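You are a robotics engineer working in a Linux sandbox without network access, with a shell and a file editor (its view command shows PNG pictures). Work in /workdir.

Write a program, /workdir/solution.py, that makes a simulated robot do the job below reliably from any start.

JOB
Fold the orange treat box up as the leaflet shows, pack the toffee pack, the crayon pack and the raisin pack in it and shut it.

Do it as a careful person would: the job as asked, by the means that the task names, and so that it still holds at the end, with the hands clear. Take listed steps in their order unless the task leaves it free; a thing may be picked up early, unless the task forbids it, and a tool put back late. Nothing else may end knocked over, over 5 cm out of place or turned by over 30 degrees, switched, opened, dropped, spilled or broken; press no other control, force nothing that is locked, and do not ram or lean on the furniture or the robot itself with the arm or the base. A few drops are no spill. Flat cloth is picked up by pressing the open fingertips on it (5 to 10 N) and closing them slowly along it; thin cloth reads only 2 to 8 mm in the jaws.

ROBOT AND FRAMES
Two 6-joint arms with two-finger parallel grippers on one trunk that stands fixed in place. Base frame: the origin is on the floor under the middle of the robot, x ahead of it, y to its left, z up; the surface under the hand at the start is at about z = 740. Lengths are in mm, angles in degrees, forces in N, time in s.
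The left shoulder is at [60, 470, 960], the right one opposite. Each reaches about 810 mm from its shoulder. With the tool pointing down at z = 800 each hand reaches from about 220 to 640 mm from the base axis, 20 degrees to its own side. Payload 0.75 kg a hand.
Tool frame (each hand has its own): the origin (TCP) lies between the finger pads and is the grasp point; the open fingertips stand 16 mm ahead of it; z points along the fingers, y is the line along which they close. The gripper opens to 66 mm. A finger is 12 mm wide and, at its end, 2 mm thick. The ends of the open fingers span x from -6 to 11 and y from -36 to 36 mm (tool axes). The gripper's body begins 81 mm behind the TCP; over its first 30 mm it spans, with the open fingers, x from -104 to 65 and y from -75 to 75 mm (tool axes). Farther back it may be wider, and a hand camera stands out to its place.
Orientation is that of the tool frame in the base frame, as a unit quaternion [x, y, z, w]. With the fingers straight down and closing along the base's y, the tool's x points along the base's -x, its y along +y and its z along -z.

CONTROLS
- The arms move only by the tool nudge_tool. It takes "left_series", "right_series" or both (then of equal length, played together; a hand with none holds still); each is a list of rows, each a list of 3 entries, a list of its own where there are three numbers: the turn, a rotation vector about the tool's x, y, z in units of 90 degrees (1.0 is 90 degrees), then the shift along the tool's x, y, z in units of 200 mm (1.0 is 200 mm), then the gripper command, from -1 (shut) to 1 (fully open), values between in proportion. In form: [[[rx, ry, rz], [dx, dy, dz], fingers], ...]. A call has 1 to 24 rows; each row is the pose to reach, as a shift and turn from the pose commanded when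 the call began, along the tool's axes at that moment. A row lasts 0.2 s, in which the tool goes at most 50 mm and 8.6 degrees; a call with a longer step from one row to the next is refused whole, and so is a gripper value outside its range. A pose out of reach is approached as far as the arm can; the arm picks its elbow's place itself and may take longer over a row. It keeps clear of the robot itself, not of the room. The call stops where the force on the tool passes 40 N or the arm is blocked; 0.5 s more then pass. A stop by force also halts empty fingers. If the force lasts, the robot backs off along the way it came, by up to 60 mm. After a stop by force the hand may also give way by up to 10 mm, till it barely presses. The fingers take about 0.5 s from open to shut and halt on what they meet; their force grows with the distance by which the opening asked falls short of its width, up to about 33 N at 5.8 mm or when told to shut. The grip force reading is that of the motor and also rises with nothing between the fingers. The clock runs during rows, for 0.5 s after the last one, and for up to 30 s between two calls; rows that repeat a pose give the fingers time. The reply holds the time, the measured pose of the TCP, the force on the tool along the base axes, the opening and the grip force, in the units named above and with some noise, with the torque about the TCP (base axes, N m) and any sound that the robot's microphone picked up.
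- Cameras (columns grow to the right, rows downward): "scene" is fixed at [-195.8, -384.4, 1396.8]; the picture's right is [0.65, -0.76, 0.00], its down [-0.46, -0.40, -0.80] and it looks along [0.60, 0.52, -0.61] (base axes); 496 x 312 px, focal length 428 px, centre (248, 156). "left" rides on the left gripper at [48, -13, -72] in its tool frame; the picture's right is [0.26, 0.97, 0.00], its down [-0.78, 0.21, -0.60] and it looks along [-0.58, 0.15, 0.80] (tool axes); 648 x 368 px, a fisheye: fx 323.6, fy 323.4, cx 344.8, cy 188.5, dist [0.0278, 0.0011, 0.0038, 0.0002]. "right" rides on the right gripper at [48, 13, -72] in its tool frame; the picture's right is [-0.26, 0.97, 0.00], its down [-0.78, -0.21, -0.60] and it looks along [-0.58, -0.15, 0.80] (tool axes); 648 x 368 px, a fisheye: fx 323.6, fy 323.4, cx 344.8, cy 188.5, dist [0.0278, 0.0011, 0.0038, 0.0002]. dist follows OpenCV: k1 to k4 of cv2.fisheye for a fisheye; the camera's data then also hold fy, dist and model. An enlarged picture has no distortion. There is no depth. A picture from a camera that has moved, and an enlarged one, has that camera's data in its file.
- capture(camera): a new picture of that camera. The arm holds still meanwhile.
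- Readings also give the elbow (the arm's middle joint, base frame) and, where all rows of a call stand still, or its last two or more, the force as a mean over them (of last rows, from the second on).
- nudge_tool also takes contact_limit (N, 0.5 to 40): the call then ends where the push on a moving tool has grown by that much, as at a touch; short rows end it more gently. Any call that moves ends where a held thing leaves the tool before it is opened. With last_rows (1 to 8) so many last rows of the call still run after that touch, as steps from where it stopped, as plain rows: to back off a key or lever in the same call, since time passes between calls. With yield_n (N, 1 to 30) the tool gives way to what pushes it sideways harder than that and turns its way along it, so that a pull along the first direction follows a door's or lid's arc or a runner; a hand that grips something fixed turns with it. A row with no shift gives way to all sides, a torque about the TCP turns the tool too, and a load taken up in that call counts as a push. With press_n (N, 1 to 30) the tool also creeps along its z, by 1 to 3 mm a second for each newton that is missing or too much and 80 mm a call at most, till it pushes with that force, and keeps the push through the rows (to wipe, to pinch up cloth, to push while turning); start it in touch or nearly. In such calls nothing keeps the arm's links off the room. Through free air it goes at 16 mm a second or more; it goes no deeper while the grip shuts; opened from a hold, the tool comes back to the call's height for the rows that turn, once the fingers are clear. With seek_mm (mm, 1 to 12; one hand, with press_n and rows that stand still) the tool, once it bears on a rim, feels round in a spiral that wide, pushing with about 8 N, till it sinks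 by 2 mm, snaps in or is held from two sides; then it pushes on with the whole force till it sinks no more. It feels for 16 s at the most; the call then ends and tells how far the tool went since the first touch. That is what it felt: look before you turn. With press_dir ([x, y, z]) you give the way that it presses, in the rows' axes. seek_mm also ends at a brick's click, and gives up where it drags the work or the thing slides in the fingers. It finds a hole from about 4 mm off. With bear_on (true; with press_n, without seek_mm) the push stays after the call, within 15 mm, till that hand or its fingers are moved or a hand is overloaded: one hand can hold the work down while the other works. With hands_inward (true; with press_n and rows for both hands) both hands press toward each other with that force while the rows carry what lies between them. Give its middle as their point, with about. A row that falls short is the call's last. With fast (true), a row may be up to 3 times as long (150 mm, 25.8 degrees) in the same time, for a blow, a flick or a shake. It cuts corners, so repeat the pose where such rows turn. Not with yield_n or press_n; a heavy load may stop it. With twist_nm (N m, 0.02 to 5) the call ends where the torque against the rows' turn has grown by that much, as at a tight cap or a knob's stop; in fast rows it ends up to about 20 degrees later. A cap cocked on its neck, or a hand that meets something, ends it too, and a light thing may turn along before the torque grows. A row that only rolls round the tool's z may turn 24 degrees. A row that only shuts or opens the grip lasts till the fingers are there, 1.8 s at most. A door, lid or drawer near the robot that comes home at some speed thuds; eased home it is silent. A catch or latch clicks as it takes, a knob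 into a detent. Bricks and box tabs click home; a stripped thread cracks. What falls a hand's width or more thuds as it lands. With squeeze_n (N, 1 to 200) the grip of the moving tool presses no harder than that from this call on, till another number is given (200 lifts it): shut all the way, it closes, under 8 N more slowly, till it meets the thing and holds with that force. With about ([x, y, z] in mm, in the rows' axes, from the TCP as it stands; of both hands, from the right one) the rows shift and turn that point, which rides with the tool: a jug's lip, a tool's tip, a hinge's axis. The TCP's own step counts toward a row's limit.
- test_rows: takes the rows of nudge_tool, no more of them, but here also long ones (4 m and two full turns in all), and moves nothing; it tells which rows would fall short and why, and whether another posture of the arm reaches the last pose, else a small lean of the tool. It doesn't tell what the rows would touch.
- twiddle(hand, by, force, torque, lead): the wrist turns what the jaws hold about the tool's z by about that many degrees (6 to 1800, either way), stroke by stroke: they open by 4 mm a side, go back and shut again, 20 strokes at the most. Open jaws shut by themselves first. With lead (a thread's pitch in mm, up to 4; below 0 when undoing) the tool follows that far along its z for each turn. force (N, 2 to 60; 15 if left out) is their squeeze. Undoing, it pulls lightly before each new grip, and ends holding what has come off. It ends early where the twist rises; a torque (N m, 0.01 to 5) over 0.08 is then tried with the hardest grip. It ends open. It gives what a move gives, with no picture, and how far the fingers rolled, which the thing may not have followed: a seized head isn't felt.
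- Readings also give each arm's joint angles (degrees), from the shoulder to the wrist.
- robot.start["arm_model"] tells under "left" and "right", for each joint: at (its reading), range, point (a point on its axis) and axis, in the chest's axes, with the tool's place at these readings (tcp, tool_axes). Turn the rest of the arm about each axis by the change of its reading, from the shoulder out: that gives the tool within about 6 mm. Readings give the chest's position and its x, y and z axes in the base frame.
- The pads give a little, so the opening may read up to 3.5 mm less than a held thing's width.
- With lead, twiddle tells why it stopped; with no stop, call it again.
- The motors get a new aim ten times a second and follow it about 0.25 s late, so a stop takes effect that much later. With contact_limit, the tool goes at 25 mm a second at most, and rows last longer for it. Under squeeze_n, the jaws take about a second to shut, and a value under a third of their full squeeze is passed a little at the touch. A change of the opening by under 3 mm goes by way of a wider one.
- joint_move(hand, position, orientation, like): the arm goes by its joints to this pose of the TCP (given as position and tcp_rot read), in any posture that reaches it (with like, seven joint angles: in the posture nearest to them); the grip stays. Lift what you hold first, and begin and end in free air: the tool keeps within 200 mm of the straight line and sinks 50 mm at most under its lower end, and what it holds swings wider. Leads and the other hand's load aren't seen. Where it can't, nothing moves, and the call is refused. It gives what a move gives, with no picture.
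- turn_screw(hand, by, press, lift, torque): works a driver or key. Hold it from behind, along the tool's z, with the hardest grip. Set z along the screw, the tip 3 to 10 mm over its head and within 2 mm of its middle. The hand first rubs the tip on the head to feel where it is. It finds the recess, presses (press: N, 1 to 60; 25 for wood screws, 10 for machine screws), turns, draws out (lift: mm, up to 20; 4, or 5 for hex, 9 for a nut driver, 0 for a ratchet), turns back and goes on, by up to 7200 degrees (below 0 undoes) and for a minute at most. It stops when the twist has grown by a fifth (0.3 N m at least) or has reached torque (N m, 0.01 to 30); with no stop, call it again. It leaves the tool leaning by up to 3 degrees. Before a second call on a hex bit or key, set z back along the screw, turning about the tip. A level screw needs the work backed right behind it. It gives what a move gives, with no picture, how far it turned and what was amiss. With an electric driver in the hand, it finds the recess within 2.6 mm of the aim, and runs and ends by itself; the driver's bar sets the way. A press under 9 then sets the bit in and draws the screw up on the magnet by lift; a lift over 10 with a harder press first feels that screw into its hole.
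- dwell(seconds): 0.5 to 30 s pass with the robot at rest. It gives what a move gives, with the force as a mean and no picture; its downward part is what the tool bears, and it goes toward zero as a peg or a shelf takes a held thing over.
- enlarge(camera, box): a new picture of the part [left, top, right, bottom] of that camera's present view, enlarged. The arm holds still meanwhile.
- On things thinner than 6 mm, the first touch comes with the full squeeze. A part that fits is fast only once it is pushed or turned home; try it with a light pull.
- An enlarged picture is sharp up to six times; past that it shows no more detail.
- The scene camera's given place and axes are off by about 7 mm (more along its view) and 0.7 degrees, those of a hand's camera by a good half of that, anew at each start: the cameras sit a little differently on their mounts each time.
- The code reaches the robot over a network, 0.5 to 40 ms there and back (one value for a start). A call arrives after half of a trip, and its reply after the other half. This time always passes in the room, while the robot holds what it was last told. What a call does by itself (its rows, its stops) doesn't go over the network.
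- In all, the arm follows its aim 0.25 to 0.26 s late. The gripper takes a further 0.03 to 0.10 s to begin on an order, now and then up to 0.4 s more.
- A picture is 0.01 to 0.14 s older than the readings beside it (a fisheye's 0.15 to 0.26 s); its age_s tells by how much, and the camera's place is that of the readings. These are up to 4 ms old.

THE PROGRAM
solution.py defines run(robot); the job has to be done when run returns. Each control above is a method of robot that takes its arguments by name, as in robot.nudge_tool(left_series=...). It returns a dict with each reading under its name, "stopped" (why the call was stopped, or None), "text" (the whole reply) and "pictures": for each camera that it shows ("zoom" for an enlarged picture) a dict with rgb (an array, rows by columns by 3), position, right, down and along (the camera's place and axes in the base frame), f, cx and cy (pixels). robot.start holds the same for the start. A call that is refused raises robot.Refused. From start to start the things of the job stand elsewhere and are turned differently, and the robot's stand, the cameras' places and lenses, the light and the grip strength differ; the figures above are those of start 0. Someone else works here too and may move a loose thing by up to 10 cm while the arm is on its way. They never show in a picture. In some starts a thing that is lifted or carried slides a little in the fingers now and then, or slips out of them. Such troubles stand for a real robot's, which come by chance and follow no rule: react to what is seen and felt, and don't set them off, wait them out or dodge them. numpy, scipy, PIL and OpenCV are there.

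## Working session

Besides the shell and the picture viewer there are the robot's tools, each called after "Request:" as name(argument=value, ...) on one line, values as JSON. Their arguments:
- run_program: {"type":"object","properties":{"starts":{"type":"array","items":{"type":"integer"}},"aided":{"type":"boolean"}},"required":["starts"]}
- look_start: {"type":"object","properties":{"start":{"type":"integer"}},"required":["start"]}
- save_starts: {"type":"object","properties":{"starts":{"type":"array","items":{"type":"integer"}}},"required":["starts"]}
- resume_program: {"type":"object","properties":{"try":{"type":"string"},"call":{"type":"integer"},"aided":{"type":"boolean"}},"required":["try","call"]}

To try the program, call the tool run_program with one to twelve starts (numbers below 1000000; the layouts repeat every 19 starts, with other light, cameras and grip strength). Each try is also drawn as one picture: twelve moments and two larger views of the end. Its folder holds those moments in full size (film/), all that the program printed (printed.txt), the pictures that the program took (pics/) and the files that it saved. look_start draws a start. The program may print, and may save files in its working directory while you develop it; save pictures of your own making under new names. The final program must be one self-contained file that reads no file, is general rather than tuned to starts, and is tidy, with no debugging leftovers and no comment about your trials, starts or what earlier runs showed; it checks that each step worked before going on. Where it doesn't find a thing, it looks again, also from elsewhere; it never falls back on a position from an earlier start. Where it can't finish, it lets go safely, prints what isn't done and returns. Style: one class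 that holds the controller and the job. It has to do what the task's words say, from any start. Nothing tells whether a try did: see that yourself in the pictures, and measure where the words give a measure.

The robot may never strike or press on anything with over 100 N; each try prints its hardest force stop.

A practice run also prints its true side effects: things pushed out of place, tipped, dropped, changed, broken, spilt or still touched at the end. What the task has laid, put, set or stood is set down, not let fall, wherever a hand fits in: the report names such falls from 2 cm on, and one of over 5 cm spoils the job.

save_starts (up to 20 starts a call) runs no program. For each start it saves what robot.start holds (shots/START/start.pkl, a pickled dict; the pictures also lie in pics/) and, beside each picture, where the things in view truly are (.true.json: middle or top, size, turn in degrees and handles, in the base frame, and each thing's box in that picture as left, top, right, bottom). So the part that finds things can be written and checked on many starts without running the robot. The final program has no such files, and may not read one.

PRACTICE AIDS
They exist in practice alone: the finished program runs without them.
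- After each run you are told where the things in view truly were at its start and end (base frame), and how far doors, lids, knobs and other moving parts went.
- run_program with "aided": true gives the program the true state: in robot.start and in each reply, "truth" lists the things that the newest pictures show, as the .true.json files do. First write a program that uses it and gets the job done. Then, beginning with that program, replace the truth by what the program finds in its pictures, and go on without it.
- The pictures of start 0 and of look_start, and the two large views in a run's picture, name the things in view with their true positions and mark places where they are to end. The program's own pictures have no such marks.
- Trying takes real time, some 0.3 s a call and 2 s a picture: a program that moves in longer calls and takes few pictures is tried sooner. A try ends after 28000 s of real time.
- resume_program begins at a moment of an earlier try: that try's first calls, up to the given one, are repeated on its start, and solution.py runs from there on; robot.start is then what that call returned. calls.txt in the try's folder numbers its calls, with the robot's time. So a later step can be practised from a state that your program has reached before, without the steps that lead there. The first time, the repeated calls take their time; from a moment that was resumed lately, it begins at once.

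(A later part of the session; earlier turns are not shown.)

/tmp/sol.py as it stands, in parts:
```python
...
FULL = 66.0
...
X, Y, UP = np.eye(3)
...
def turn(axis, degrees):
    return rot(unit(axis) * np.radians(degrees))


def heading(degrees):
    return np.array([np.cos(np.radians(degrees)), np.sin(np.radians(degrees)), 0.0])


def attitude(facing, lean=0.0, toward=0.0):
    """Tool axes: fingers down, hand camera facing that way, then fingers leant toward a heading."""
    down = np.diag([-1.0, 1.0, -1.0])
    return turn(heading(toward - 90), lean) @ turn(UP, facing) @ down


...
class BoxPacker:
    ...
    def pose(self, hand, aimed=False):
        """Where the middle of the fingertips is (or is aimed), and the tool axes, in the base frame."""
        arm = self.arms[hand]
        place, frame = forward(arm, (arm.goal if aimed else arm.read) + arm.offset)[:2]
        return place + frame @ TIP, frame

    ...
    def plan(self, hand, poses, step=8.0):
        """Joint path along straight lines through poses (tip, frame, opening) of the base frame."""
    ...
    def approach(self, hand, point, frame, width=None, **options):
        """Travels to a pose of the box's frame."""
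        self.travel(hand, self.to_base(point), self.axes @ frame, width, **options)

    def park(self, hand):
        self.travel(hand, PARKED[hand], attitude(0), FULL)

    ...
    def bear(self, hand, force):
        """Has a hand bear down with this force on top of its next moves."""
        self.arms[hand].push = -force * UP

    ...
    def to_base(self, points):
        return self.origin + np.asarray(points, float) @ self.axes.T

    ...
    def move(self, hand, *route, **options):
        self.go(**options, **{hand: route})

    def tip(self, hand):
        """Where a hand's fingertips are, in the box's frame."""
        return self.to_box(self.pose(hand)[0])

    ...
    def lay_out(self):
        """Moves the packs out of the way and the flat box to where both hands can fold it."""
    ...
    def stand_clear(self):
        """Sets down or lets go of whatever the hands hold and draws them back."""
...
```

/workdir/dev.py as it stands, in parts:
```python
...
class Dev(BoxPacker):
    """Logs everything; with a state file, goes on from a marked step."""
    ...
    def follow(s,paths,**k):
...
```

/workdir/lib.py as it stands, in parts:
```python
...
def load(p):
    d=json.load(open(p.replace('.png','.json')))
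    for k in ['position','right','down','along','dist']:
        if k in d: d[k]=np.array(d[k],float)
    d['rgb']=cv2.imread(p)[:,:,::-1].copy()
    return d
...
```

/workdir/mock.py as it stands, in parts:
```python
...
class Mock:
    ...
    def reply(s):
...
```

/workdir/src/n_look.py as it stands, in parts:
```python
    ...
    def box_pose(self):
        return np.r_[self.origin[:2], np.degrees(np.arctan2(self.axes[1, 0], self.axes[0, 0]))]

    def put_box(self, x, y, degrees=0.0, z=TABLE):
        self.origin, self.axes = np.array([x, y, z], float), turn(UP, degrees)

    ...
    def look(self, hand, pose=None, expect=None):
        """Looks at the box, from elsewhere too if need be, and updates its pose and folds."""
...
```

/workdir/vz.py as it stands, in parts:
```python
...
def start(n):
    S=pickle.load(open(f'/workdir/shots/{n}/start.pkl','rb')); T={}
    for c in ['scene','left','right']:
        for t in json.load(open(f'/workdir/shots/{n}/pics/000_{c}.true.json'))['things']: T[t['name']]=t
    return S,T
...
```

```bash
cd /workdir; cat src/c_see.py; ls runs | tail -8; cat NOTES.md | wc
```

```text
def sampled(outline, spacing):
    """Points along a closed outline, its corners among them."""
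    return np.concatenate([a + (b - a) * np.linspace(0, 1, 1 + int(np.linalg.norm(b - a) / spacing), endpoint=False)[:, None]
                           for a, b in zip(outline, np.roll(outline, -1, 0))])


RIMS = {name: [np.insert(sampled(panel.outline, 6.0), 2, z, axis=1) for z in (0.0, CARD)] for name, panel in PANELS.items()}


def box_faces(angles):
    """The outlines of both faces of every panel, in the box's frame."""
    places = folded(angles)
    return [rim @ places[name][0].T + places[name][1] for name, rims in RIMS.items() for rim in rims]


def box_points(angles):
    """Points all over the box's panels, in the box's frame."""
    places = folded(angles)
    return np.concatenate([(rims[0][::2] * share + rims[0].mean(0) * (1 - share)) @ places[name][0].T + places[name][1]
                           for name, rims in RIMS.items() for share in (1.0, 0.6)])


def block_faces(size):
    """The outlines of the faces of a block of this size that stands on the origin."""
    square = np.array([[-1, -1], [1, -1], [1, 1], [-1, 1]])
    return [sampled(np.insert(square, axis, side, axis=1) * np.array(size) / 2 + UP * size[2] / 2, 4.0)
            for axis in range(3) for side in (-1, 1)]


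def placed(faces, x, y, degrees, z=TABLE):
    frame = turn(UP, degrees)
    return [face @ frame.T + (x, y, z) for face in faces]


def pack_points(pack):
    return np.concatenate(placed(block_faces(pack.size), *pack.values))[::3]


def make_view(picture, place, axes):
    """A picture with its lens, its camera's pose and what each pixel's colour says."""
    rgb = cv2.GaussianBlur(picture["rgb"].astype(np.float32), (0, 0), 0.7)
    total, bright = rgb.sum(2) + 1, rgb.max(2)
    warm, red = (rgb[..., 0] - rgb[..., 2]) / total, (rgb[..., 0] - rgb[..., 1]) / total
    pale = (np.abs(warm) < 0.1) & (bright > 0.6 * np.percentile(bright, 97))
    cloth = [np.median(v[pale]) for v in (warm, red, bright)] if pale.sum() > 200 else (0.0, 0.0, 180.0)
    return SimpleNamespace(
        place=place, axes=axes, warm=warm - cloth[0], red=red - cloth[1], bright=bright / cloth[2], rgb=rgb,
        focal=np.array([picture["f"], picture["fy"]]), centre=np.array([picture["cx"], picture["cy"]]) - 0.5,
        bend=np.r_[picture["dist"][::-1], 1.0])


def project(view, points):
    """Columns and rows at which a hand's camera shows points of the base frame."""
    x, y, z = ((points - view.place) @ view.axes).T
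    radius = np.hypot(x, y) + 1e-9
    angle = np.minimum(np.arctan2(radius, z), 1.7)
    return np.stack([x, y], -1) * (angle * np.polyval(view.bend, angle ** 2) / radius)[..., None] * view.focal + view.centre


def card_evidence(view):
    """1 where a pixel shows orange card, -1 where it shows the tablecloth, 0 where it shows something else."""
    hue = np.abs(view.red - 0.63 * view.warm) < 0.035 + 0.1 * np.abs(view.warm)
    sure = hue & (view.warm > 0.2) & (view.bright > 0.75)
    level = np.clip(np.median(view.warm[sure]), 0.25, 0.5) if sure.sum() > 200 else 0.4
    evidence = np.clip(2 * view.warm / level - 1, -1, 1)
    return evidence * (hue & (view.bright > np.interp(evidence, (0.5, 1), (0.45, 0.3))))


def covered(shape, loops):
    """The pixels inside any of these outlines."""
    mask = np.zeros(shape, np.uint8)
    for loop in loops:
        cv2.fillPoly(mask, [np.round(loop * 16).astype(np.int32)], 1, shift=4)
    return mask


def pixel_loops(view, faces):
    return np.split(project(view, np.concatenate(faces)), np.cumsum([len(face) for face in faces[:-1]]))


def climb(sights, model, guess, spread, sizes):
    """Coarse search for the values at which a model covers most of its colour and least of the cloth."""
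    small = [(view, cv2.resize(evidence, None, fx=0.5, fy=0.5, interpolation=cv2.INTER_AREA)) for view, evidence in sights]

    def score(values):
        faces = model(values)
        return sum(evidence[covered(evidence.shape, [loop / 2 - 0.25 for loop in pixel_loops(view, faces)]) > 0].sum()
                   for view, evidence in small) - 8 * np.sum(((values - guess) / spread) ** 2)

    values = np.array(guess, float)
    best = score(values)
    for size in sizes:
        for _ in range(8):
            before = best
            for step in np.r_[np.diag(spread * size), -np.diag(spread * size)]:
                tried = score(values + step)
                if tried > best:
                    values, best = values + step, tried
            if best == before:
                break
    return values


def match_outline(evidence, loops, reach):
    """Pairs the points of a drawn shape's silhouette with the nearest edges of the picture across them."""
    mask = cv2.morphologyEx(covered(evidence.shape, loops), cv2.MORPH_CLOSE, np.ones((5, 5), np.uint8))
    points = np.concatenate(loops)
    along = np.concatenate([np.roll(loop, -1, 0) - np.roll(loop, 1, 0) for loop in loops])
    normals = unit(along[:, ::-1] * (1, -1) + 1e-9)

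    def read(image, places, beyond):
        return ndimage.map_coordinates(image, np.moveaxis(places[..., ::-1], -1, 0), order=1, cval=beyond)

    ahead, behind = (read(mask.astype(np.float32), points + side * 1.8 * normals, 1.0) < 0.5 for side in (1, -1))
    chosen = np.flatnonzero(ahead != behind)
    normals = normals[chosen] * np.where(ahead[chosen], 1, -1)[:, None]
    steps = np.arange(-reach - 2.5, reach + 3.1, 0.5)
    lines = read(evidence, points[chosen, None] + normals[:, None] * steps[:, None], 0.0)
    inner, before, after, outer = lines[:, :-11], lines[:, 5:-6], lines[:, 6:-5], lines[:, 11:]
    offsets = np.where((inner > 0.3) & (before > 0) & (after <= 0) & (outer < -0.3),
                       steps[5:-6] + 0.5 * before / np.maximum(before - after, 1e-6), np.inf)
    offsets = offsets[np.arange(len(chosen)), np.abs(offsets).argmin(1)] if len(chosen) else np.zeros(0)
    found = np.isfinite(offsets)
    plain = np.abs(lines[:, [len(steps) // 2 - 6, len(steps) // 2 + 6]]).min(1) > 0.3
    targets = points[chosen[found]] + normals[found] * offsets[found, None]
    return chosen[found], normals[found], targets, int((plain | found).sum())


def fit_outline(evidences, draw, guess, spread, start, reaches):
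    """Fits values so that the silhouettes that draw(values) gives lie on the edges in the pictures."""
    values, prior = np.array(start, float), np.diag(1 / spread ** 2)
    for reach in reaches:
        matches = [match_outline(evidence, loops, reach) for evidence, loops in zip(evidences, draw(values))]

        def misses(tried):
            return np.concatenate([((np.concatenate(loops)[chosen] - targets) * normals).sum(1)
                                   for loops, (chosen, normals, targets, _) in zip(draw(tried), matches)])

        miss = misses(values)
        slopes = np.array([misses(values + step) - miss for step in np.eye(len(values)) * 0.05]).T / 0.05
        change = np.zeros(len(values))
        for _ in range(5):
            weights = 0.25 / (1 + ((miss + slopes @ change) / (reach / 3)) ** 2) ** 2
            knowledge = slopes.T @ (slopes * weights[:, None]) + prior
            change = -np.linalg.solve(knowledge, slopes.T @ (weights * miss) + prior @ (values - guess))
        values = values + change
    good = int((np.abs(miss + slopes @ change) < 2).sum())
    return SimpleNamespace(values=values, doubt=np.linalg.inv(knowledge), good=good,
                           share=good / max(1, sum(match[3] for match in matches)))


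def moved_view(view, change):
    """The view from a camera shifted (mm) and turned (degrees) in the base frame."""
    return SimpleNamespace(**{**vars(view), "place": view.place + change[:3],
                              "axes": rot(np.radians(change[3:])) @ view.axes})


def locate_camera(view, blank):
    """The camera's pose in the frame of the flat blank, from a rough pose (x, y, turn) of the blank."""
    evidence, flat = card_evidence(view), box_faces({})
    blank = climb([(view, evidence)], lambda values: placed(flat, *values), blank, np.array([60.0, 60.0, 24.0]),
                  (0.5, 0.25, 0.12, 0.05))
    faces = placed(flat, *blank)
    fit = fit_outline([evidence], lambda change: [pixel_loops(moved_view(view, change), faces)], np.zeros(6),
                      np.array([30.0, 30.0, 20.0, 5.0, 5.0, 5.0]), np.zeros(6), (30, 24, 18, 12, 8, 5, 3, 3))
    seen, back = moved_view(view, fit.values), turn(UP, -blank[2])
    both = np.kron(np.eye(2), back)
    fit.place, fit.axes = back @ (seen.place - (*blank[:2], TABLE)), back @ seen.axes
    fit.doubt, fit.blank = both @ fit.doubt @ both.T, blank
    return fit


def finger_faces(side):
    """The outlines of the four faces of an open finger's end, in tool axes."""
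    rings = [np.array([[x0, side * y0, z], [x1, side * y0, z], [x1, side * y1, z], [x0, side * y1, z]])
             for z, x0, x1, y0, y1 in FINGER]
    return [sampled(np.array([rings[0][k - 1], rings[0][k], rings[1][k], rings[1][k - 1]]), 0.8) for k in range(4)]


def locate_mount(arm, views):
    """How a camera sits off its mount, from where its pictures show the hand's own dark fingertips."""
    evidence = np.clip((0.62 - np.sort([view.bright for view in views], 0)[-2]) / 0.3, -1, 1)
    view = SimpleNamespace(**{**vars(views[0]), "place": arm.lens, "axes": arm.lens_axes})
    faces = finger_faces(1) + finger_faces(-1)
    return fit_outline([evidence], lambda change: [pixel_loops(moved_view(view, change), faces)], np.zeros(6),
                       np.array([4.0, 4.0, 4.0, 0.3, 0.3, 0.3]), np.zeros(6), (36, 24, 16, 10, 6, 3))


def calibrate_arms(arms, sightings, mounts, blank):
    """Fits both arms' joint offsets and camera mounts and the blank's pose to the cameras' poses over the blank."""
    def whitener(doubt):
        return np.linalg.cholesky(np.linalg.inv(doubt)).T

    seen = [(hand, q, fit, whitener(fit.doubt / 3 + np.diag([1, 1, 1, 0.06, 0.06, 0.06]))) for hand, q, fit in sightings]
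    held = {hand: whitener(fit.doubt + np.diag([0.1, 0.1, 0.1, 0, 0, 0])) for hand, fit in mounts.items()}

    def misses(values):
        own, back = dict(zip(HANDS, values[3:].reshape(2, 12))), turn(UP, -values[2])
        rows = []
        for hand, q, fit, weight in seen:
            place, axes = camera_pose(arms[hand], q + np.radians(own[hand][:6]), own[hand][6:])
            rows.append(weight @ np.r_[back @ (place - (*values[:2], TABLE)) - fit.place,
                                       np.degrees(rotvec(back @ axes @ fit.axes.T))])
        for hand in HANDS:
            rows += [own[hand][:6] / (3, 1.5, 1.5, 4, 2, 3), held[hand] @ (own[hand][6:] - mounts[hand].values)]
        return np.concatenate(rows)

    first = least_squares(misses, np.r_[blank, np.zeros(24)], max_nfev=8)
    best = least_squares(misses, first.x, loss="soft_l1", f_scale=2.0, max_nfev=12)
    return best.x[:3], dict(zip(HANDS, best.x[3:].reshape(2, 12))), np.abs(best.fun[:6 * len(seen)]).reshape(-1, 6).max(1)


def table_edge(view):
    """The y of the table's right edge, or None where the picture does not show it."""
    xs, ys = np.meshgrid(np.arange(280.0, 560, 20), np.arange(-190.0, -320, -2), indexing="ij")
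    pixels = project(view, np.stack([xs.ravel(), ys.ravel(), np.full(xs.size, TABLE)], -1))
    bright = ndimage.map_coordinates(view.bright, pixels.T[::-1], order=1).reshape(xs.shape)
    edges = [ys[0, np.flatnonzero(line > 0.62)[-1]] for line in bright if line.max() > 0.62]
    return np.percentile(edges, 75) if len(edges) > 4 else None


def pack_tint(view, name):
    """How strongly each pixel has a pack's colour: about 1 on the pack, 0 or less on cloth and card."""
    return (view.warm * PACKS[name].tint[0] + view.red * PACKS[name].tint[1]) * (view.warm * PACKS[name].warm > 0)


def ray_to_level(view, pixel, z):
    """The point at a height that a pixel shows."""
    flat = (pixel - view.centre) / view.focal
    angle = radius = np.linalg.norm(flat) + 1e-9
    for _ in range(5):
        angle = radius / np.polyval(view.bend, angle ** 2)
    way = view.axes @ np.r_[flat / radius * np.sin(angle), np.cos(angle)]
    return view.place + way * (z - view.place[2]) / min(way[2], -1e-3)


def locate_pack(view, name, floor=TABLE):
    """Where a pack lies and how it is turned, or None where the picture does not show it."""
    tint = pack_tint(view, name)
    mask = ((tint > 0.4) & (view.bright > 0.3)).astype(np.uint8)
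    mask = cv2.morphologyEx(cv2.morphologyEx(mask, cv2.MORPH_OPEN, np.ones((3, 3))), cv2.MORPH_CLOSE, np.ones((9, 9)))
    count, labels, stats, middles = cv2.connectedComponentsWithStats(mask)
    blobs = []
    for label in range(1, count):
        spot = ray_to_level(view, middles[label], floor + 14)
        area = stats[label, cv2.CC_STAT_AREA] * (np.linalg.norm(spot - view.place) / view.focal[0]) ** 2
        if 300 < area < 6000 and 190 < spot[0] < 630 and -260 < spot[1] < 300:
            blobs.append((area, label, spot))
    if not blobs:
        return None
    _, label, spot = max(blobs, key=lambda blob: blob[0])
    evidence = np.clip(2.4 * tint / np.median(tint[labels == label]) - 1, -1, 1)
    evidence *= view.bright > np.where(evidence > 0, 0.2, 0.42)
    filled = np.maximum(evidence, 2.0 * covered(mask.shape, [cv2.convexHull(np.argwhere(labels == label)[:, ::-1])[:, 0]]) - 1)
    filled = np.where(cv2.erode((filled > 0.99).astype(np.uint8), np.ones((5, 5))) > 0, 1.0, evidence).astype(np.float32)
    wide, long, high = PACKS[name].size
    fits = []
    for size in ((long, wide, high), (long, high, wide)):
        faces = block_faces(size)
        for yaw in (-60, 0, 60):
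            def model(values):
                return placed(faces, *values, floor)
            spread = np.array([30.0, 30.0, 90.0])
            rough = climb([(view, filled)], model, np.r_[spot[:2], yaw], spread, (0.2, 0.07))
            fit = fit_outline([filled], lambda values: [pixel_loops(view, model(values))], rough, spread, rough, (8, 4, 3))
            fit.size, fit.place, fit.yaw = size, np.r_[fit.values[:2], floor + size[2] / 2], (fit.values[2] + 90) % 180 - 90
            fits.append(fit)
            if fit.share > 0.85 and fit.good > 40 and size[2] == high:
                return fit
    best = max(fits, key=lambda fit: fit.share * fit.good * (1.3 if fit.size[2] == high else 1.0))
    return best if best.good > 15 else None
074_start5
075_start5
076_start5
077_start5
079_start5
080_start13
080_start15
080_start4
     70    1990   11727
```

```bash
cd /workdir; ls runs/080_start13; cut -c1-200 runs/080_start13/printed.txt | head -60; grep drag_to runs/080_start13/log.txt | cut -c1-170 | head -24
```

```text
calibrate.pkl
calls.txt
f072.pkl
f080.pkl
f088.pkl
f096.pkl
f104.pkl
f112.pkl
f120.pkl
f123.pkl
f129.pkl
f137.pkl
f145.pkl
f153.pkl
f161.pkl
f169.pkl
f177.pkl
f180.pkl
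f186.pkl
f194.pkl
f202.pkl
f210.pkl
f218.pkl
f226.pkl
f234.pkl
f237.pkl
f243.pkl
f251.pkl
f259.pkl
f267.pkl
f275.pkl
f283.pkl
f291.pkl
film
film.png
fold_ears.pkl
lay_out.pkl
log.txt
pics
printed.txt
solution.py
v004.pkl
v007.pkl
v009.pkl
v011.pkl
v013.pkl
v015.pkl
v018.pkl
v022.pkl
v024.pkl
v026.pkl
v028.pkl
v030.pkl
v032.pkl
v034.pkl
v037.pkl
v039.pkl
v056.pkl
v072.pkl
v080.pkl
v088.pkl
v096.pkl
v104.pkl
v112.pkl
v120.pkl
v123.pkl
v126.pkl
v129.pkl
v137.pkl
v145.pkl
v153.pkl
v161.pkl
v169.pkl
v177.pkl
v180.pkl
v183.pkl
v186.pkl
v194.pkl
v202.pkl
v210.pkl
v218.pkl
v226.pkl
v234.pkl
v237.pkl
v240.pkl
v243.pkl
v251.pkl
v259.pkl
v267.pkl
v275.pkl
v283.pkl
v291.pkl
MARK calibrate call 0 t 0.0 wall 0 {} 03:25:06
  cal [300.1 145.9 -25.6] miss [0.6 0.4 1.2 1.  0.8 1.7 1.4 1.  1.5 1.2 1.9 0.9 1.7 1.1] good [259, 93, 269, 196, 165, 146, 179, 140, 188, 170, 206, 108, 191, 146]
    left [ 0.3  0.1 -0.1 -1.9  0.5 -3.1 -2.2 -4.9 -1.   0.1  0.1  0.2] fingers [-2.4 -5.  -0.3] 274
    right [ 0.4  0.2 -0.7 -0.5 -0.1 -1.4  2.8  0.2 -2.5 -0.1  0.3 -0.1] fingers [ 2.7  0.7 -2.2] 274
MARK lay_out call 34 t 69.8 wall 107 {'nud': 78, 'cap': 27} 03:26:53
  pack crayon [502.1 -52.1  27.6] g129 0.96 h17
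  pack raisin [ 519.6 -129.3   22. ] g107 0.95 h18
  pack toffee [ 254.9 -136.2  -12.3] g95 0.99 h18
  pack toffee [ 255.5 -136.   -12.1] g123 0.95 h18
  pack crayon [501.3 -52.8  27.3] g119 0.95 h17
  look 72 g184 0.99 at[300.8 145.8 -25.7] z0.0 sd[0.4 0.6 0.2] err[0.8 1.8 0.3]
  look 80 g197 0.98 at[366.2 105.3 -13.9] z-0.0 sd[0.3 0.7 0.2] err[0.2 2.3 0.1]
  look 88 g197 0.98 at[361. 113.2 -11. ] z-0.1 sd[0.3 0.6 0.2] err[1. 2.2 1. ]
  look 96 g201 0.98 at[361.4 112.8 -11. ] z0.0 sd[0.3 0.7 0.2] err[1.4 1.8 0. ]
  look 104 g199 0.98 at[361.4 114.5 -10. ] z-0.1 sd[0.3 0.7 0.2] err[1.4 2.5 1. ]
  look 112 g208 0.99 at[362. 113.5 -9.8] z-0.1 sd[0.3 0.6 0.2] err[1. 1.5 0.2]
  look 120 g207 0.99 at[361.9 114. -9.3] z0.0 sd[0.3 0.6 0.2] err[0.9 2. 0.7]
Setback while laying it out: the box does not follow the fingers.
  look 123 g259 0.98 at[362.7 113. -9.7] z-0.1 sd[0.5 0.5 0.2] err[1.7 1. 0.3] F=6~3(0) lo=19~4(0)
  pack crayon [ 431.7 -175.7   -0.3] g122 0.94 h17
  pack raisin [ 519.4 -129.6   22. ] g107 0.97 h18
  pack toffee [ 299.7 -178.     0.1] g148 0.97 h18
  look 129 g188 0.83 at[361.2 112.1 -8.8] z0.0 sd[0.4 0.6 0.2] err[0.2 0.1 1.2] F=8~3(0) lo=12~2(0)
  look 137 g192 0.96 at[361.8 112.8 -8.9] z-0.2 sd[0.4 0.6 0.2] err[0.8 0.8 1.1] F=7~3(0) lo=5~2(0)
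  look 145 g195 0.96 at[361.7 113.8 -8.8] z-0.1 sd[0.4 0.6 0.2] err[0.7 0.8 1.2]
  look 153 g205 0.96 at[361.8 113.8 -8.8] z-0.0 sd[0.4 0.6 0.2] err[0.8 0.8 1.2]
  look 161 g195 0.96 at[363.2 112.6 -8.4] z-0.1 sd[0.4 0.6 0.2] err[1.2 1.6 0.6]
  look 169 g195 0.96 at[362.1 113.1 -7.8] z-0.1 sd[0.3 0.6 0.2] err[1.1 1.1 1.2]
  look 177 g204 0.98 at[361.5 113.9 -7.7] z-0.1 sd[0.3 0.6 0.2] err[0.5 1.9 0.3]
Setback while laying it out: the box does not follow the fingers.
  look 180 g258 0.98 at[361.8 113.4 -8.1] z-0.1 sd[0.5 0.5 0.2] err[0.8 1.4 -0.1] F=7~3(0)
  pack crayon [ 432.2 -175.7   -0.2] g122 0.95 h17
  pack raisin [ 519.5 -129.5   22.7] g107 0.96 h18
  pack toffee [ 299.9 -178.1    0.1] g151 0.98 h18
  look 186 g213 0.96 at[362. 113.7 -7.8] z-0.1 sd[0.3 0.5 0.1] err[1. 1.7 0.2]
  look 194 g199 0.99 at[361.8 114.1 -7.7] z-0.0 sd[0.4 0.6 0.2] err[0.8 2.1 0.3]
  look 202 g202 0.99 at[362.4 113.2 -7.4] z-0.1 sd[0.4 0.6 0.2] err[1.4 1.2 0.6]
  look 210 g200 0.99 at[361.8 113.7 -7. ] z-0.2 sd[0.4 0.6 0.2] err[0.8 1.7 1. ]
  look 218 g202 1.00 at[362.9 112.2 -6.8] z-0.2 sd[0.4 0.6 0.2] err[0.9 1.2 0.2]
  look 226 g205 0.99 at[361.6 112.5 -5.8] z-0.1 sd[0.4 0.6 0.2] err[0.6 1.5 0.2]
  look 234 g204 1.00 at[361.9 112.7 -5.7] z-0.1 sd[0.4 0.6 0.2] err[0.9 1.7 0.3]
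Setback while laying it out: the box does not follow the fingers.
  look 237 g251 0.99 at[361.9 112.4 -6.1] z-0.1 sd[0.4 0.5 0.2] err[0.9 1.4 -0.1]
  pack crayon [ 431.8 -175.4   -0.2] g122 0.95 h17
  pack raisin [ 519.3 -129.5   22.2] g108 0.96 h18
  pack toffee [ 299.7 -177.7    0. ] g152 0.98 h18
  look 243 g223 0.99 at[362.6 113.1 -5.7] z-0.3 sd[0.3 0.5 0.1] err[1.6 2.1 0.3]
  look 251 g203 1.00 at[362.1 112.6 -5.8] z-0.0 sd[0.4 0.6 0.2] err[1.1 1.6 0.2]
  look 259 g203 0.99 at[362.1 112.8 -5.6] z-0.0 sd[0.4 0.6 0.2] err[1.1 1.8 0.4]
  look 267 g200 0.99 at[360.2 114.2 -5.6] z-0.2 sd[0.4 0.6 0.2] err[-0.8 2.2 0.4]
  look 275 g200 1.00 at[362.8 111.8 -5.3] z0.0 sd[0.4 0.6 0.2] err[0.8 1.8 0.7]
  look 283 g224 1.00 at[362.4 113.2 -4.3] z-0.0 sd[0.3 0.6 0.1] err[1.4 2.2 0.7]
  look 291 g226 0.99 at[362.3 113.1 -4.3] z-0.1 sd[0.3 0.5 0.1] err[1.3 2.1 0.7] rt=6~2(-0)
Setback while laying it out: the box does not follow the fingers.
MARK fold_ears call 292 t 389.6 wall 608 {'nud': 519, 'cap': 80} 03:35:14
73 t122 travel:845<drag_to L[-3.7 23.4 69.3] e[-3.7 3.4 -0.7] F[-1 1 0] w66.0 box[0. -2. 1.] -0 t0 
74 t123 drag_to:1064<lay_out L[2.2 20.3 10.3] e[2.2 0.3 1.3] F[1 0 1] w66.0 box[0. -2. 1.] -0 t0 
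75 t124 drag_to:1065<lay_out L[1.9 20.4 4.2] e[1.9 0.4 0.2] F[0 0 1] w66.0 box[0. -2. 1.] -0 t0 
76 t125 drag_to:1067<lay_out L[1.4 20.9 2.9] e[1.4 0.9 -0.1] F[0 0 23] w66.0 box[0. -2. 1.] -0 t0 
77 t129 drag_to:1071<lay_out L[2.9 12.5 3.2] e[-8.5 0. 0.2] F[-10 7 24] w65.3 box[1. -9. 1.] -15 t0 
78 t131 drag_to:1073<lay_out L[10.4 13.8 59.6] e[-1. 1.3 -3.4] F[1 0 -2] w66.0 box[4. -9. 2.] -14 t0 
81 t134 travel:845<drag_to L[-1.9 21.1 69.1] e[-1.9 1.1 -0.9] F[-4 3 1] w66.0 box[0. -2. 2.] -0 t0 
82 t135 drag_to:1064<lay_out L[1.9 19.5 8.2] e[1.9 -0.5 -0.8] F[0 -1 2] w66.0 box[0. -2. 2.] -0 t0 
83 t136 drag_to:1065<lay_out L[0. 20.3 3.3] e[0. 0.3 -0.7] F[0 -2 3] w66.0 box[0. -2. 1.] -0 t0 
84 t137 drag_to:1067<lay_out L[0. 20.4 3.1] e[0. 0.4 0.1] F[4 -4 18] w66.0 box[0. -2. 1.] -0 t0 
85 t138 drag_to:1071<lay_out L[-2.5 21.3 3.2] e[-1.4 -0.8 0.2] F[4 -7 9] w66.0 box[-1. -2. 1.] -11 t0 
86 t140 drag_to:1073<lay_out L[-2.8 24.3 61.1] e[-1.8 2.3 -1.9] F[0 0 -2] w66.0 box[-2. -1. 1.] -12 t0 
89 t144 travel:845<drag_to L[-3.4 21.6 68.8] e[-3.4 1.6 -1.2] F[-2 2 0] w66.0 box[-1. -2. 1.] -1 t0 
90 t145 drag_to:1064<lay_out L[1. 19.7 10.8] e[1. -0.3 1.8] F[1 -2 0] w66.0 box[-1. -2. 1.] -1 t0 
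91 t146 drag_to:1065<lay_out L[-0.5 20.4 4.1] e[-0.5 0.4 0.1] F[-1 0 1] w66.0 box[-1. -2. 1.] -1 t0 
92 t146 drag_to:1067<lay_out L[-0.8 20.4 3. ] e[-0.8 0.4 -0. ] F[0 1 23] w66.0 box[-1. -2. 1.] 0 t0 
93 t148 drag_to:1071<lay_out L[-3.5 21.5 3.2] e[-2.9 1.4 0.2] F[1 -2 13] w65.7 box[-2. -1. 1.] -11 t0 
94 t150 drag_to:1073<lay_out L[-4.6 22.8 58.1] e[-4. 2.7 -4.9] F[0 -1 -3] w66.0 box[-2. -1. 1.] -11 t0 
97 t153 travel:845<drag_to L[-7. 19.6 68.7] e[-7. -0.4 -1.3] F[-2 2 1] w66.0 box[-1. -2. 1.] -0 t0 
98 t154 drag_to:1064<lay_out L[1.4 17.8 10.3] e[1.4 -2.2 1.3] F[0 0 1] w66.0 box[-1. -2. 1.] -0 t0 
99 t155 drag_to:1065<lay_out L[1.9 18.4 4.9] e[2. -1.6 0.9] F[0 1 1] w66.0 box[-1. -2. 1.] -0 t0 
100 t156 drag_to:1067<lay_out L[1.4 19.1 3.1] e[1.4 -0.9 0.1] F[3 -3 20] w66.0 box[-1. -2. 1.] -0 t0 
101 t158 drag_to:1071<lay_out L[-1. 20. 3.2] e[-2.5 1.1 0.2] F[-3 1 10] w65.7 box[-2. 0. 1.] -11 t0 
102 t160 drag_to:1073<lay_out L[-1.6 22. 57.4] e[-3.1 3.2 -5.6] F[0 -1 -2] w66.0 box[-2. 0. 1.] -11 t0 
```

```bash
cd /workdir; cat > /tmp/lay.py <<'E'
import json,numpy as np
for n in range(19):
    T={}
    for m in (n,n+19):
      for c in ['scene','left','right']:
        for t in json.load(open(f'shots/{m}/pics/000_{c}.true.json'))['things']: T.setdefault(t['name'],t)
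    b=T['orange treat box']
    o='%2d box %4d %4d %4d'%(n,*b['centre'][:2],b['yaw']+90)
    for k,t in T.items():
        if 'pack' in k: o+=' %s %3d %4d %3d'%(k[0],*t['centre'][:2],(t['yaw']+180)%180-90)
    for k,t in T.items():
        if 'leaflet' in k or 'twine' in k: o+=' | %s %s %s %s'%(k[:7],t.get('centre'),t.get('size'),t.get('yaw'))
    print(o)
E
python3 /tmp/lay.py
```

```text
 0 box  400  152   28 t 276 -139  34 c 388  -91  25 r 421 -159   0
 1 box  301  156   10 t 288 -147  25 c 526  -20   6 r 424 -157  -5
 2 box  371  100    9 t 311 -162  -6 c 408 -173   7 r 524  -33  -3
 3 box  320   91   26 t 257 -163  33 c 524  -23   3 r 493 -107 -11
 4 box  372  101  -27 t 262 -110  -6 c 360 -141  -6 r 453 -165  25
 5 box  399   89    2 t 337 -168  -9 c 540 -110  -3 r 519 -186   0
 6 box  328  157   12 t 278  -51 -27 c 499  -18  -1 r 533 -128  37 | ball of [559.0, 382.0, 776.0] [74.0, 74.0, 72.0] -99.0 | tipped  [420.0, 416.0, 742.0] None None
 7 box  365  108  -19 t 254 -112   0 c 421 -116   2 r 532  -90   9
 8 box  352   73  -30 t 312 -162 -10 c 414 -150  -7 r 518 -164  -4
 9 box  369  139  -15 t 252  -88  -7 c 417  -76 -13 r 502 -163  -3
10 box  360  168   -8 t 399  -58  25 c 266 -131 -26 r 449 -165  20
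11 box  286  144   15 t 308 -170  12 c 485   -4  -9 r 398 -101 -24
12 box  370  160  -31 t 265  -41 -19 c 376  -33 -30 r 449 -144 -15 | ball of [572.0, 298.0, 776.0] [74.0, 74.0, 72.0] -93.0 | tipped  [420.0, 416.0, 742.0] None None
13 box  300  144  -26 t 253 -137 -12 c 499  -55  28 r 516 -132  24
14 box  356   96  -20 t 309 -141 -22 c 405 -117   9 r 536 -151  17
15 box  362  140   32 t 264  -43  32 c 347 -158   2 r 516 -125  -6
16 box  438  126   16 t 367 -118  -3 c 462 -114 -17 r 552 -127 -19
17 box  337  163   13 t 303 -159   1 c 469  -44 -13 r 549 -149  26
18 box  406  111   26 t 359 -102  27 c 472 -165   9 r 488 -102  27
```

```bash
cd /workdir; cat > ex/d1.py <<'E'
def drag(c,spot,target,gain,per,amp,force):
    frame=attitude(0); start=c.box_pose(); fr=c.axes.T@turn(UP,start[2]/2)@frame
    c.approach("left", (0, 20, 70), frame, FULL)
    c.move("left", ((0, 20, 14),), ((0, 20, 9),), step=30)
    c.move("left", ((0, 20, 4),), step=3, hold=1)
    c.bear("left", force)
    c.move("left", ((0, 20, 3),), step=3)
    here,axes=c.pose("left")[0],c.pose("left",True)[1]; here[2]=c.origin[2]+3
    twist=target-start[2]; n=2*int(round(abs(twist)/per))+1
    to=np.r_[spot,here[2]]+turn(UP,target)@(0,20,0); to+=np.clip((to-here)/4,-10,10)
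    poses=[(here+(to-here)*k/n+(k%2)*(k<n)*amp*heading(130)*(n>1), turn(UP,gain*twist*k/n)@axes,None) for k in range(1,n+1)] if n==1 else \
          [(here+(to-here)*k/(n-1)+(k%2)*amp*heading(130), turn(UP,gain*twist*k/(n-1))@axes,None) for k in range(1,n)]
    t=c.reply['t']; c.follow({"left":c.plan("left",poses,8.0)},hold=1,free=False)
    c.bear("left",0); p=c.tip("left"); c.move("left",(p+4*UP,),(p+60*UP,),step=10)
    c.put_box(*spot,target); c.look("left","top")
    print('DRAG',start,'->',c.box_pose(),'want',spot,target,(gain,per,amp,force),'t',c.reply['t']-t)
def run(robot):
    c=Dev(robot,'/workdir/runs/080_start13/lay_out.pkl'); c.park("right"); c.look("left","top")
    drag(c,(330,150),0,1.5,7,40,15)
    drag(c,(330,150),-25,1.5,7,40,8)
    drag(c,(330,150),0,1.3,5,40,8)
    drag(c,(330,150),-8,1.3,5,40,8)
    drag(c,(330,150),0,1.3,5,40,15)
E
./b ex/d1.py
```

```text
(no output)
```

Request:
resume_program(try="080_start13", call=34, aided=true)

```text
start 13: the program crashed; ended at 85 s after 8 calls; force stops 1, the hardest at 40 N; side effects: treat box is still touched; picture: runs/081_start13/film.png
truly, at the start (base frame, mm): orange treat box middle [300.0, 144.0, 741.0], turned -116.0 degrees; toffee pack middle [253.0, -137.0, 749.0], turned -102.0 degrees; orange treat box inside top [303.0, 143.0, 743.0], turned -116.0 degrees; crayon pack middle [499.0, -55.0, 748.0], turned -62.0 degrees; raisin pack middle [516.0, -132.0, 749.0], turned -66.0 degrees; orange treat box left back ear middle [412.0, 203.0, 741.0], turned to 0.0 degrees (shut 90.0, open 0.0); orange treat box back wall middle [368.0, 111.0, 741.0], turned to -0.0 degrees (shut 90.0, open 0.0); orange treat box right lid wing middle [396.0, -3.0, 741.0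], turned to 0.0 degrees (shut 90.0, open 0.0); orange treat box left outer wall middle [347.0, 241.0, 741.0], turned to -0.0 degrees (shut 90.0, open 0.0); orange treat box left lid wing middle [475.0, 158.0, 741.0], turned to 0.0 degrees (shut 90.0, open 0.0); orange treat box left wall top middle [360.0, 266.0, 741.0], turned to -0.0 degrees (shut 90.0, open 0.0); orange treat box lid middle [435.0, 78.0, 741.0], turned to -0.0 degrees (shut 90.0, open 0.0); orange treat box left inner wall middle [371.0, 291.0, 741.0], turned to 0.0 degrees (shut 90.0, open 0.0); orange treat box right back ear middle [322.0, 20.0, 741.0], turned to 0.0 degrees (shut 90.0, open 0.0); orange treat box left front ear middle [278.0, 269.0, 741.0], turned to -0.0 degrees (shut 90.0, open 0.0); orange treat box front wall middle [232.0, 178.0, 741.0], turned to 0.0 degrees (shut 90.0, open 0.0)
truly, at the end (base frame, mm): orange treat box middle [297.0, 161.0, 741.0], turned -110.0 degrees; toffee pack middle [253.0, -137.0, 749.0], turned -102.0 degrees; orange treat box inside top [301.0, 160.0, 743.0], turned -110.0 degrees; crayon pack middle [499.0, -55.0, 748.0], turned -62.0 degrees; raisin pack middle [516.0, -132.0, 749.0], turned -66.0 degrees; orange treat box front wall middle [226.0, 187.0, 742.0], turned to 0.3 degrees (shut 90.0, open 0.0); orange treat box left outer wall middle [334.0, 263.0, 742.0], turned to 0.1 degrees (shut 90.0, open 0.0); orange treat box back wall middle [368.0, 135.0, 741.0], turned to 0.0 degrees (shut 90.0, open 0.0); orange treat box left front ear middle [262.0, 283.0, 742.0], turned to 0.0 degrees (shut 90.0, open 0.0); orange treat box left wall top middle [344.0, 289.0, 742.0], turned to -0.0 degrees (shut 90.0, open 0.0); orange treat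 box left back ear middle [402.0, 231.0, 742.0], turned to 0.4 degrees (shut 90.0, open 0.0); orange treat box right outer wall middle [260.0, 60.0, 742.0], turned to 0.2 degrees (shut 90.0, open 0.0); orange treat box left inner wall middle [353.0, 314.0, 742.0], turned to -0.0 degrees (shut 90.0, open 0.0); orange treat box right front ear middle [192.0, 91.0, 742.0], turned to 0.0 degrees (shut 90.0, open 0.0); orange treat box right back ear middle [332.0, 40.0, 742.0], turned to 0.3 degrees (shut 90.0, open 0.0); orange treat box lid middle [438.0, 110.0, 742.0], turned to 0.0 degrees (shut 90.0, open 0.0)
truly, parts that move: orange treat box left back ear turns from 90 (shut) to 0 (open) degrees: 0 at the start, 0 to 0.4 on the way, 0.4 at the end; orange treat box back wall turns from 90 (shut) to 0 (open) degrees: -0 at the start, -0 to -0 on the way, 0 at the end; orange treat box right lid wing turns from 90 (shut) to 0 (open) degrees: 0 at the start, 0 to 0 on the way, 0 at the end; orange treat box left outer wall turns from 90 (shut) to 0 (open) degrees: -0 at the start, -0 to 0.1 on the way, 0.1 at the end; orange treat box left lid wing turns from 90 (shut) to 0 (open) degrees: 0 at the start, 0 to 0 on the way, 0 at the end; orange treat box left wall top turns from 90 (shut) to 0 (open) degrees: -0 at the start, -0 to -0 on the way, -0 at the end; orange treat box lid turns from 90 (shut) to 0 (open) degrees: -0 at the start, -0 to -0 on the way, 0 at the end; orange treat box left inner wall turns from 90 (shut) to 0 (open) degrees: 0 at the start, 0 to 0 on the way, -0 at the end
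  look 37 g189 0.98 at[300.7 146.1 -25.6] z-0.1 sd[0.5 0.6 0.2] err[0.7 2.1 0.4]
   ! 42 stops so far: 1, the hardest at 40 N | stopped in row 20 (left hand): the force on the tool passed its limit at 40 N (the readings are from after the stop); the commanded pose is now the measured one
Traceback (most recent call last):
  File "solution.py", line 1722, in run
    drag(c,(330,150),0,1.5,7,40,15)
    ~~~~^^^^^^^^^^^^^^^^^^^^^^^^^^^
  File "solution.py", line 1716, in drag
    t=c.reply['t']; c.follow({"left":c.plan("left",poses,8.0)},hold=1,free=False)
                    ~~~~~~~~^^^^^^^^^^^^^^^^^^^^^^^^^^^^^^^^^^^^^^^^^^^^^^^^^^^^^
  File "solution.py", line 1669, in follow
    try: super().follow(paths,**k)
         ~~~~~~~~~~~~~~^^^^^^^^^^^
  File "solution.py", line 745, in follow
    self.send(tracks)
    ~~~~~~~~~^^^^^^^^
  File "solution.py", line 726, in send
    raise Setback("a move was cut short: " + stopped)
<run_path>.Setback: a move was cut short: stopped in row 20 (left hand): the force on the tool passed its limit at 40 N (the readings are from after the stop); the commanded pose is now the measured one
```

```bash
cd /workdir; cat >> ex/d1.py <<'E'
def arc(c,spot,target,gain,force,P=np.array([0,163.,0])):
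    frame=attitude(-90); start=c.box_pose()
    c.approach("left", P+70*UP, frame, FULL)
    c.move("left", (P+14*UP,), (P+9*UP,), step=30)
    c.move("left", (P+4*UP,), step=3, hold=1)
    c.bear("left", force)
    c.move("left", (P+3*UP,), step=3)
    Q=np.r_[c.tip("left")[:2],3]; here=c.to_base(Q); c.put_box(*spot,target,c.origin[2]); slip=np.clip((c.to_base(Q)-here)/4,-10,10)@c.axes
    t=c.reply['t']; c.move("left",(Q+slip,turn(UP,(gain-1)*(target-start[2]))@frame),step=6,hold=1)
    c.bear("left",0); p=c.tip("left"); c.move("left",(p+4*UP,),(p+60*UP,),step=10)
    c.look("left","top")
    print('ARC',start,'->',c.box_pose(),'want',spot,target,(gain,force),'t',c.reply['t']-t)
def run(robot):
    c=Dev(robot,'/workdir/runs/080_start13/lay_out.pkl'); c.park("right"); c.look("left","top")
    for f in (lambda:arc(c,(330,130),0,1.2,10),lambda:arc(c,(330,130),0,1.2,10),lambda:arc(c,(330,130),-25,1.2,10),
      lambda:drag(c,(330,130),0,1.5,7,40,6),lambda:drag(c,(330,130),-20,1.5,5,40,6),lambda:drag(c,(330,130),0,1.3,4,40,6)):
        try: f()
        except Setback as e: print('SB',e); c.stand_clear(); c.look("left","top")
E
./b ex/d1.py
```

```text
(no output)
```

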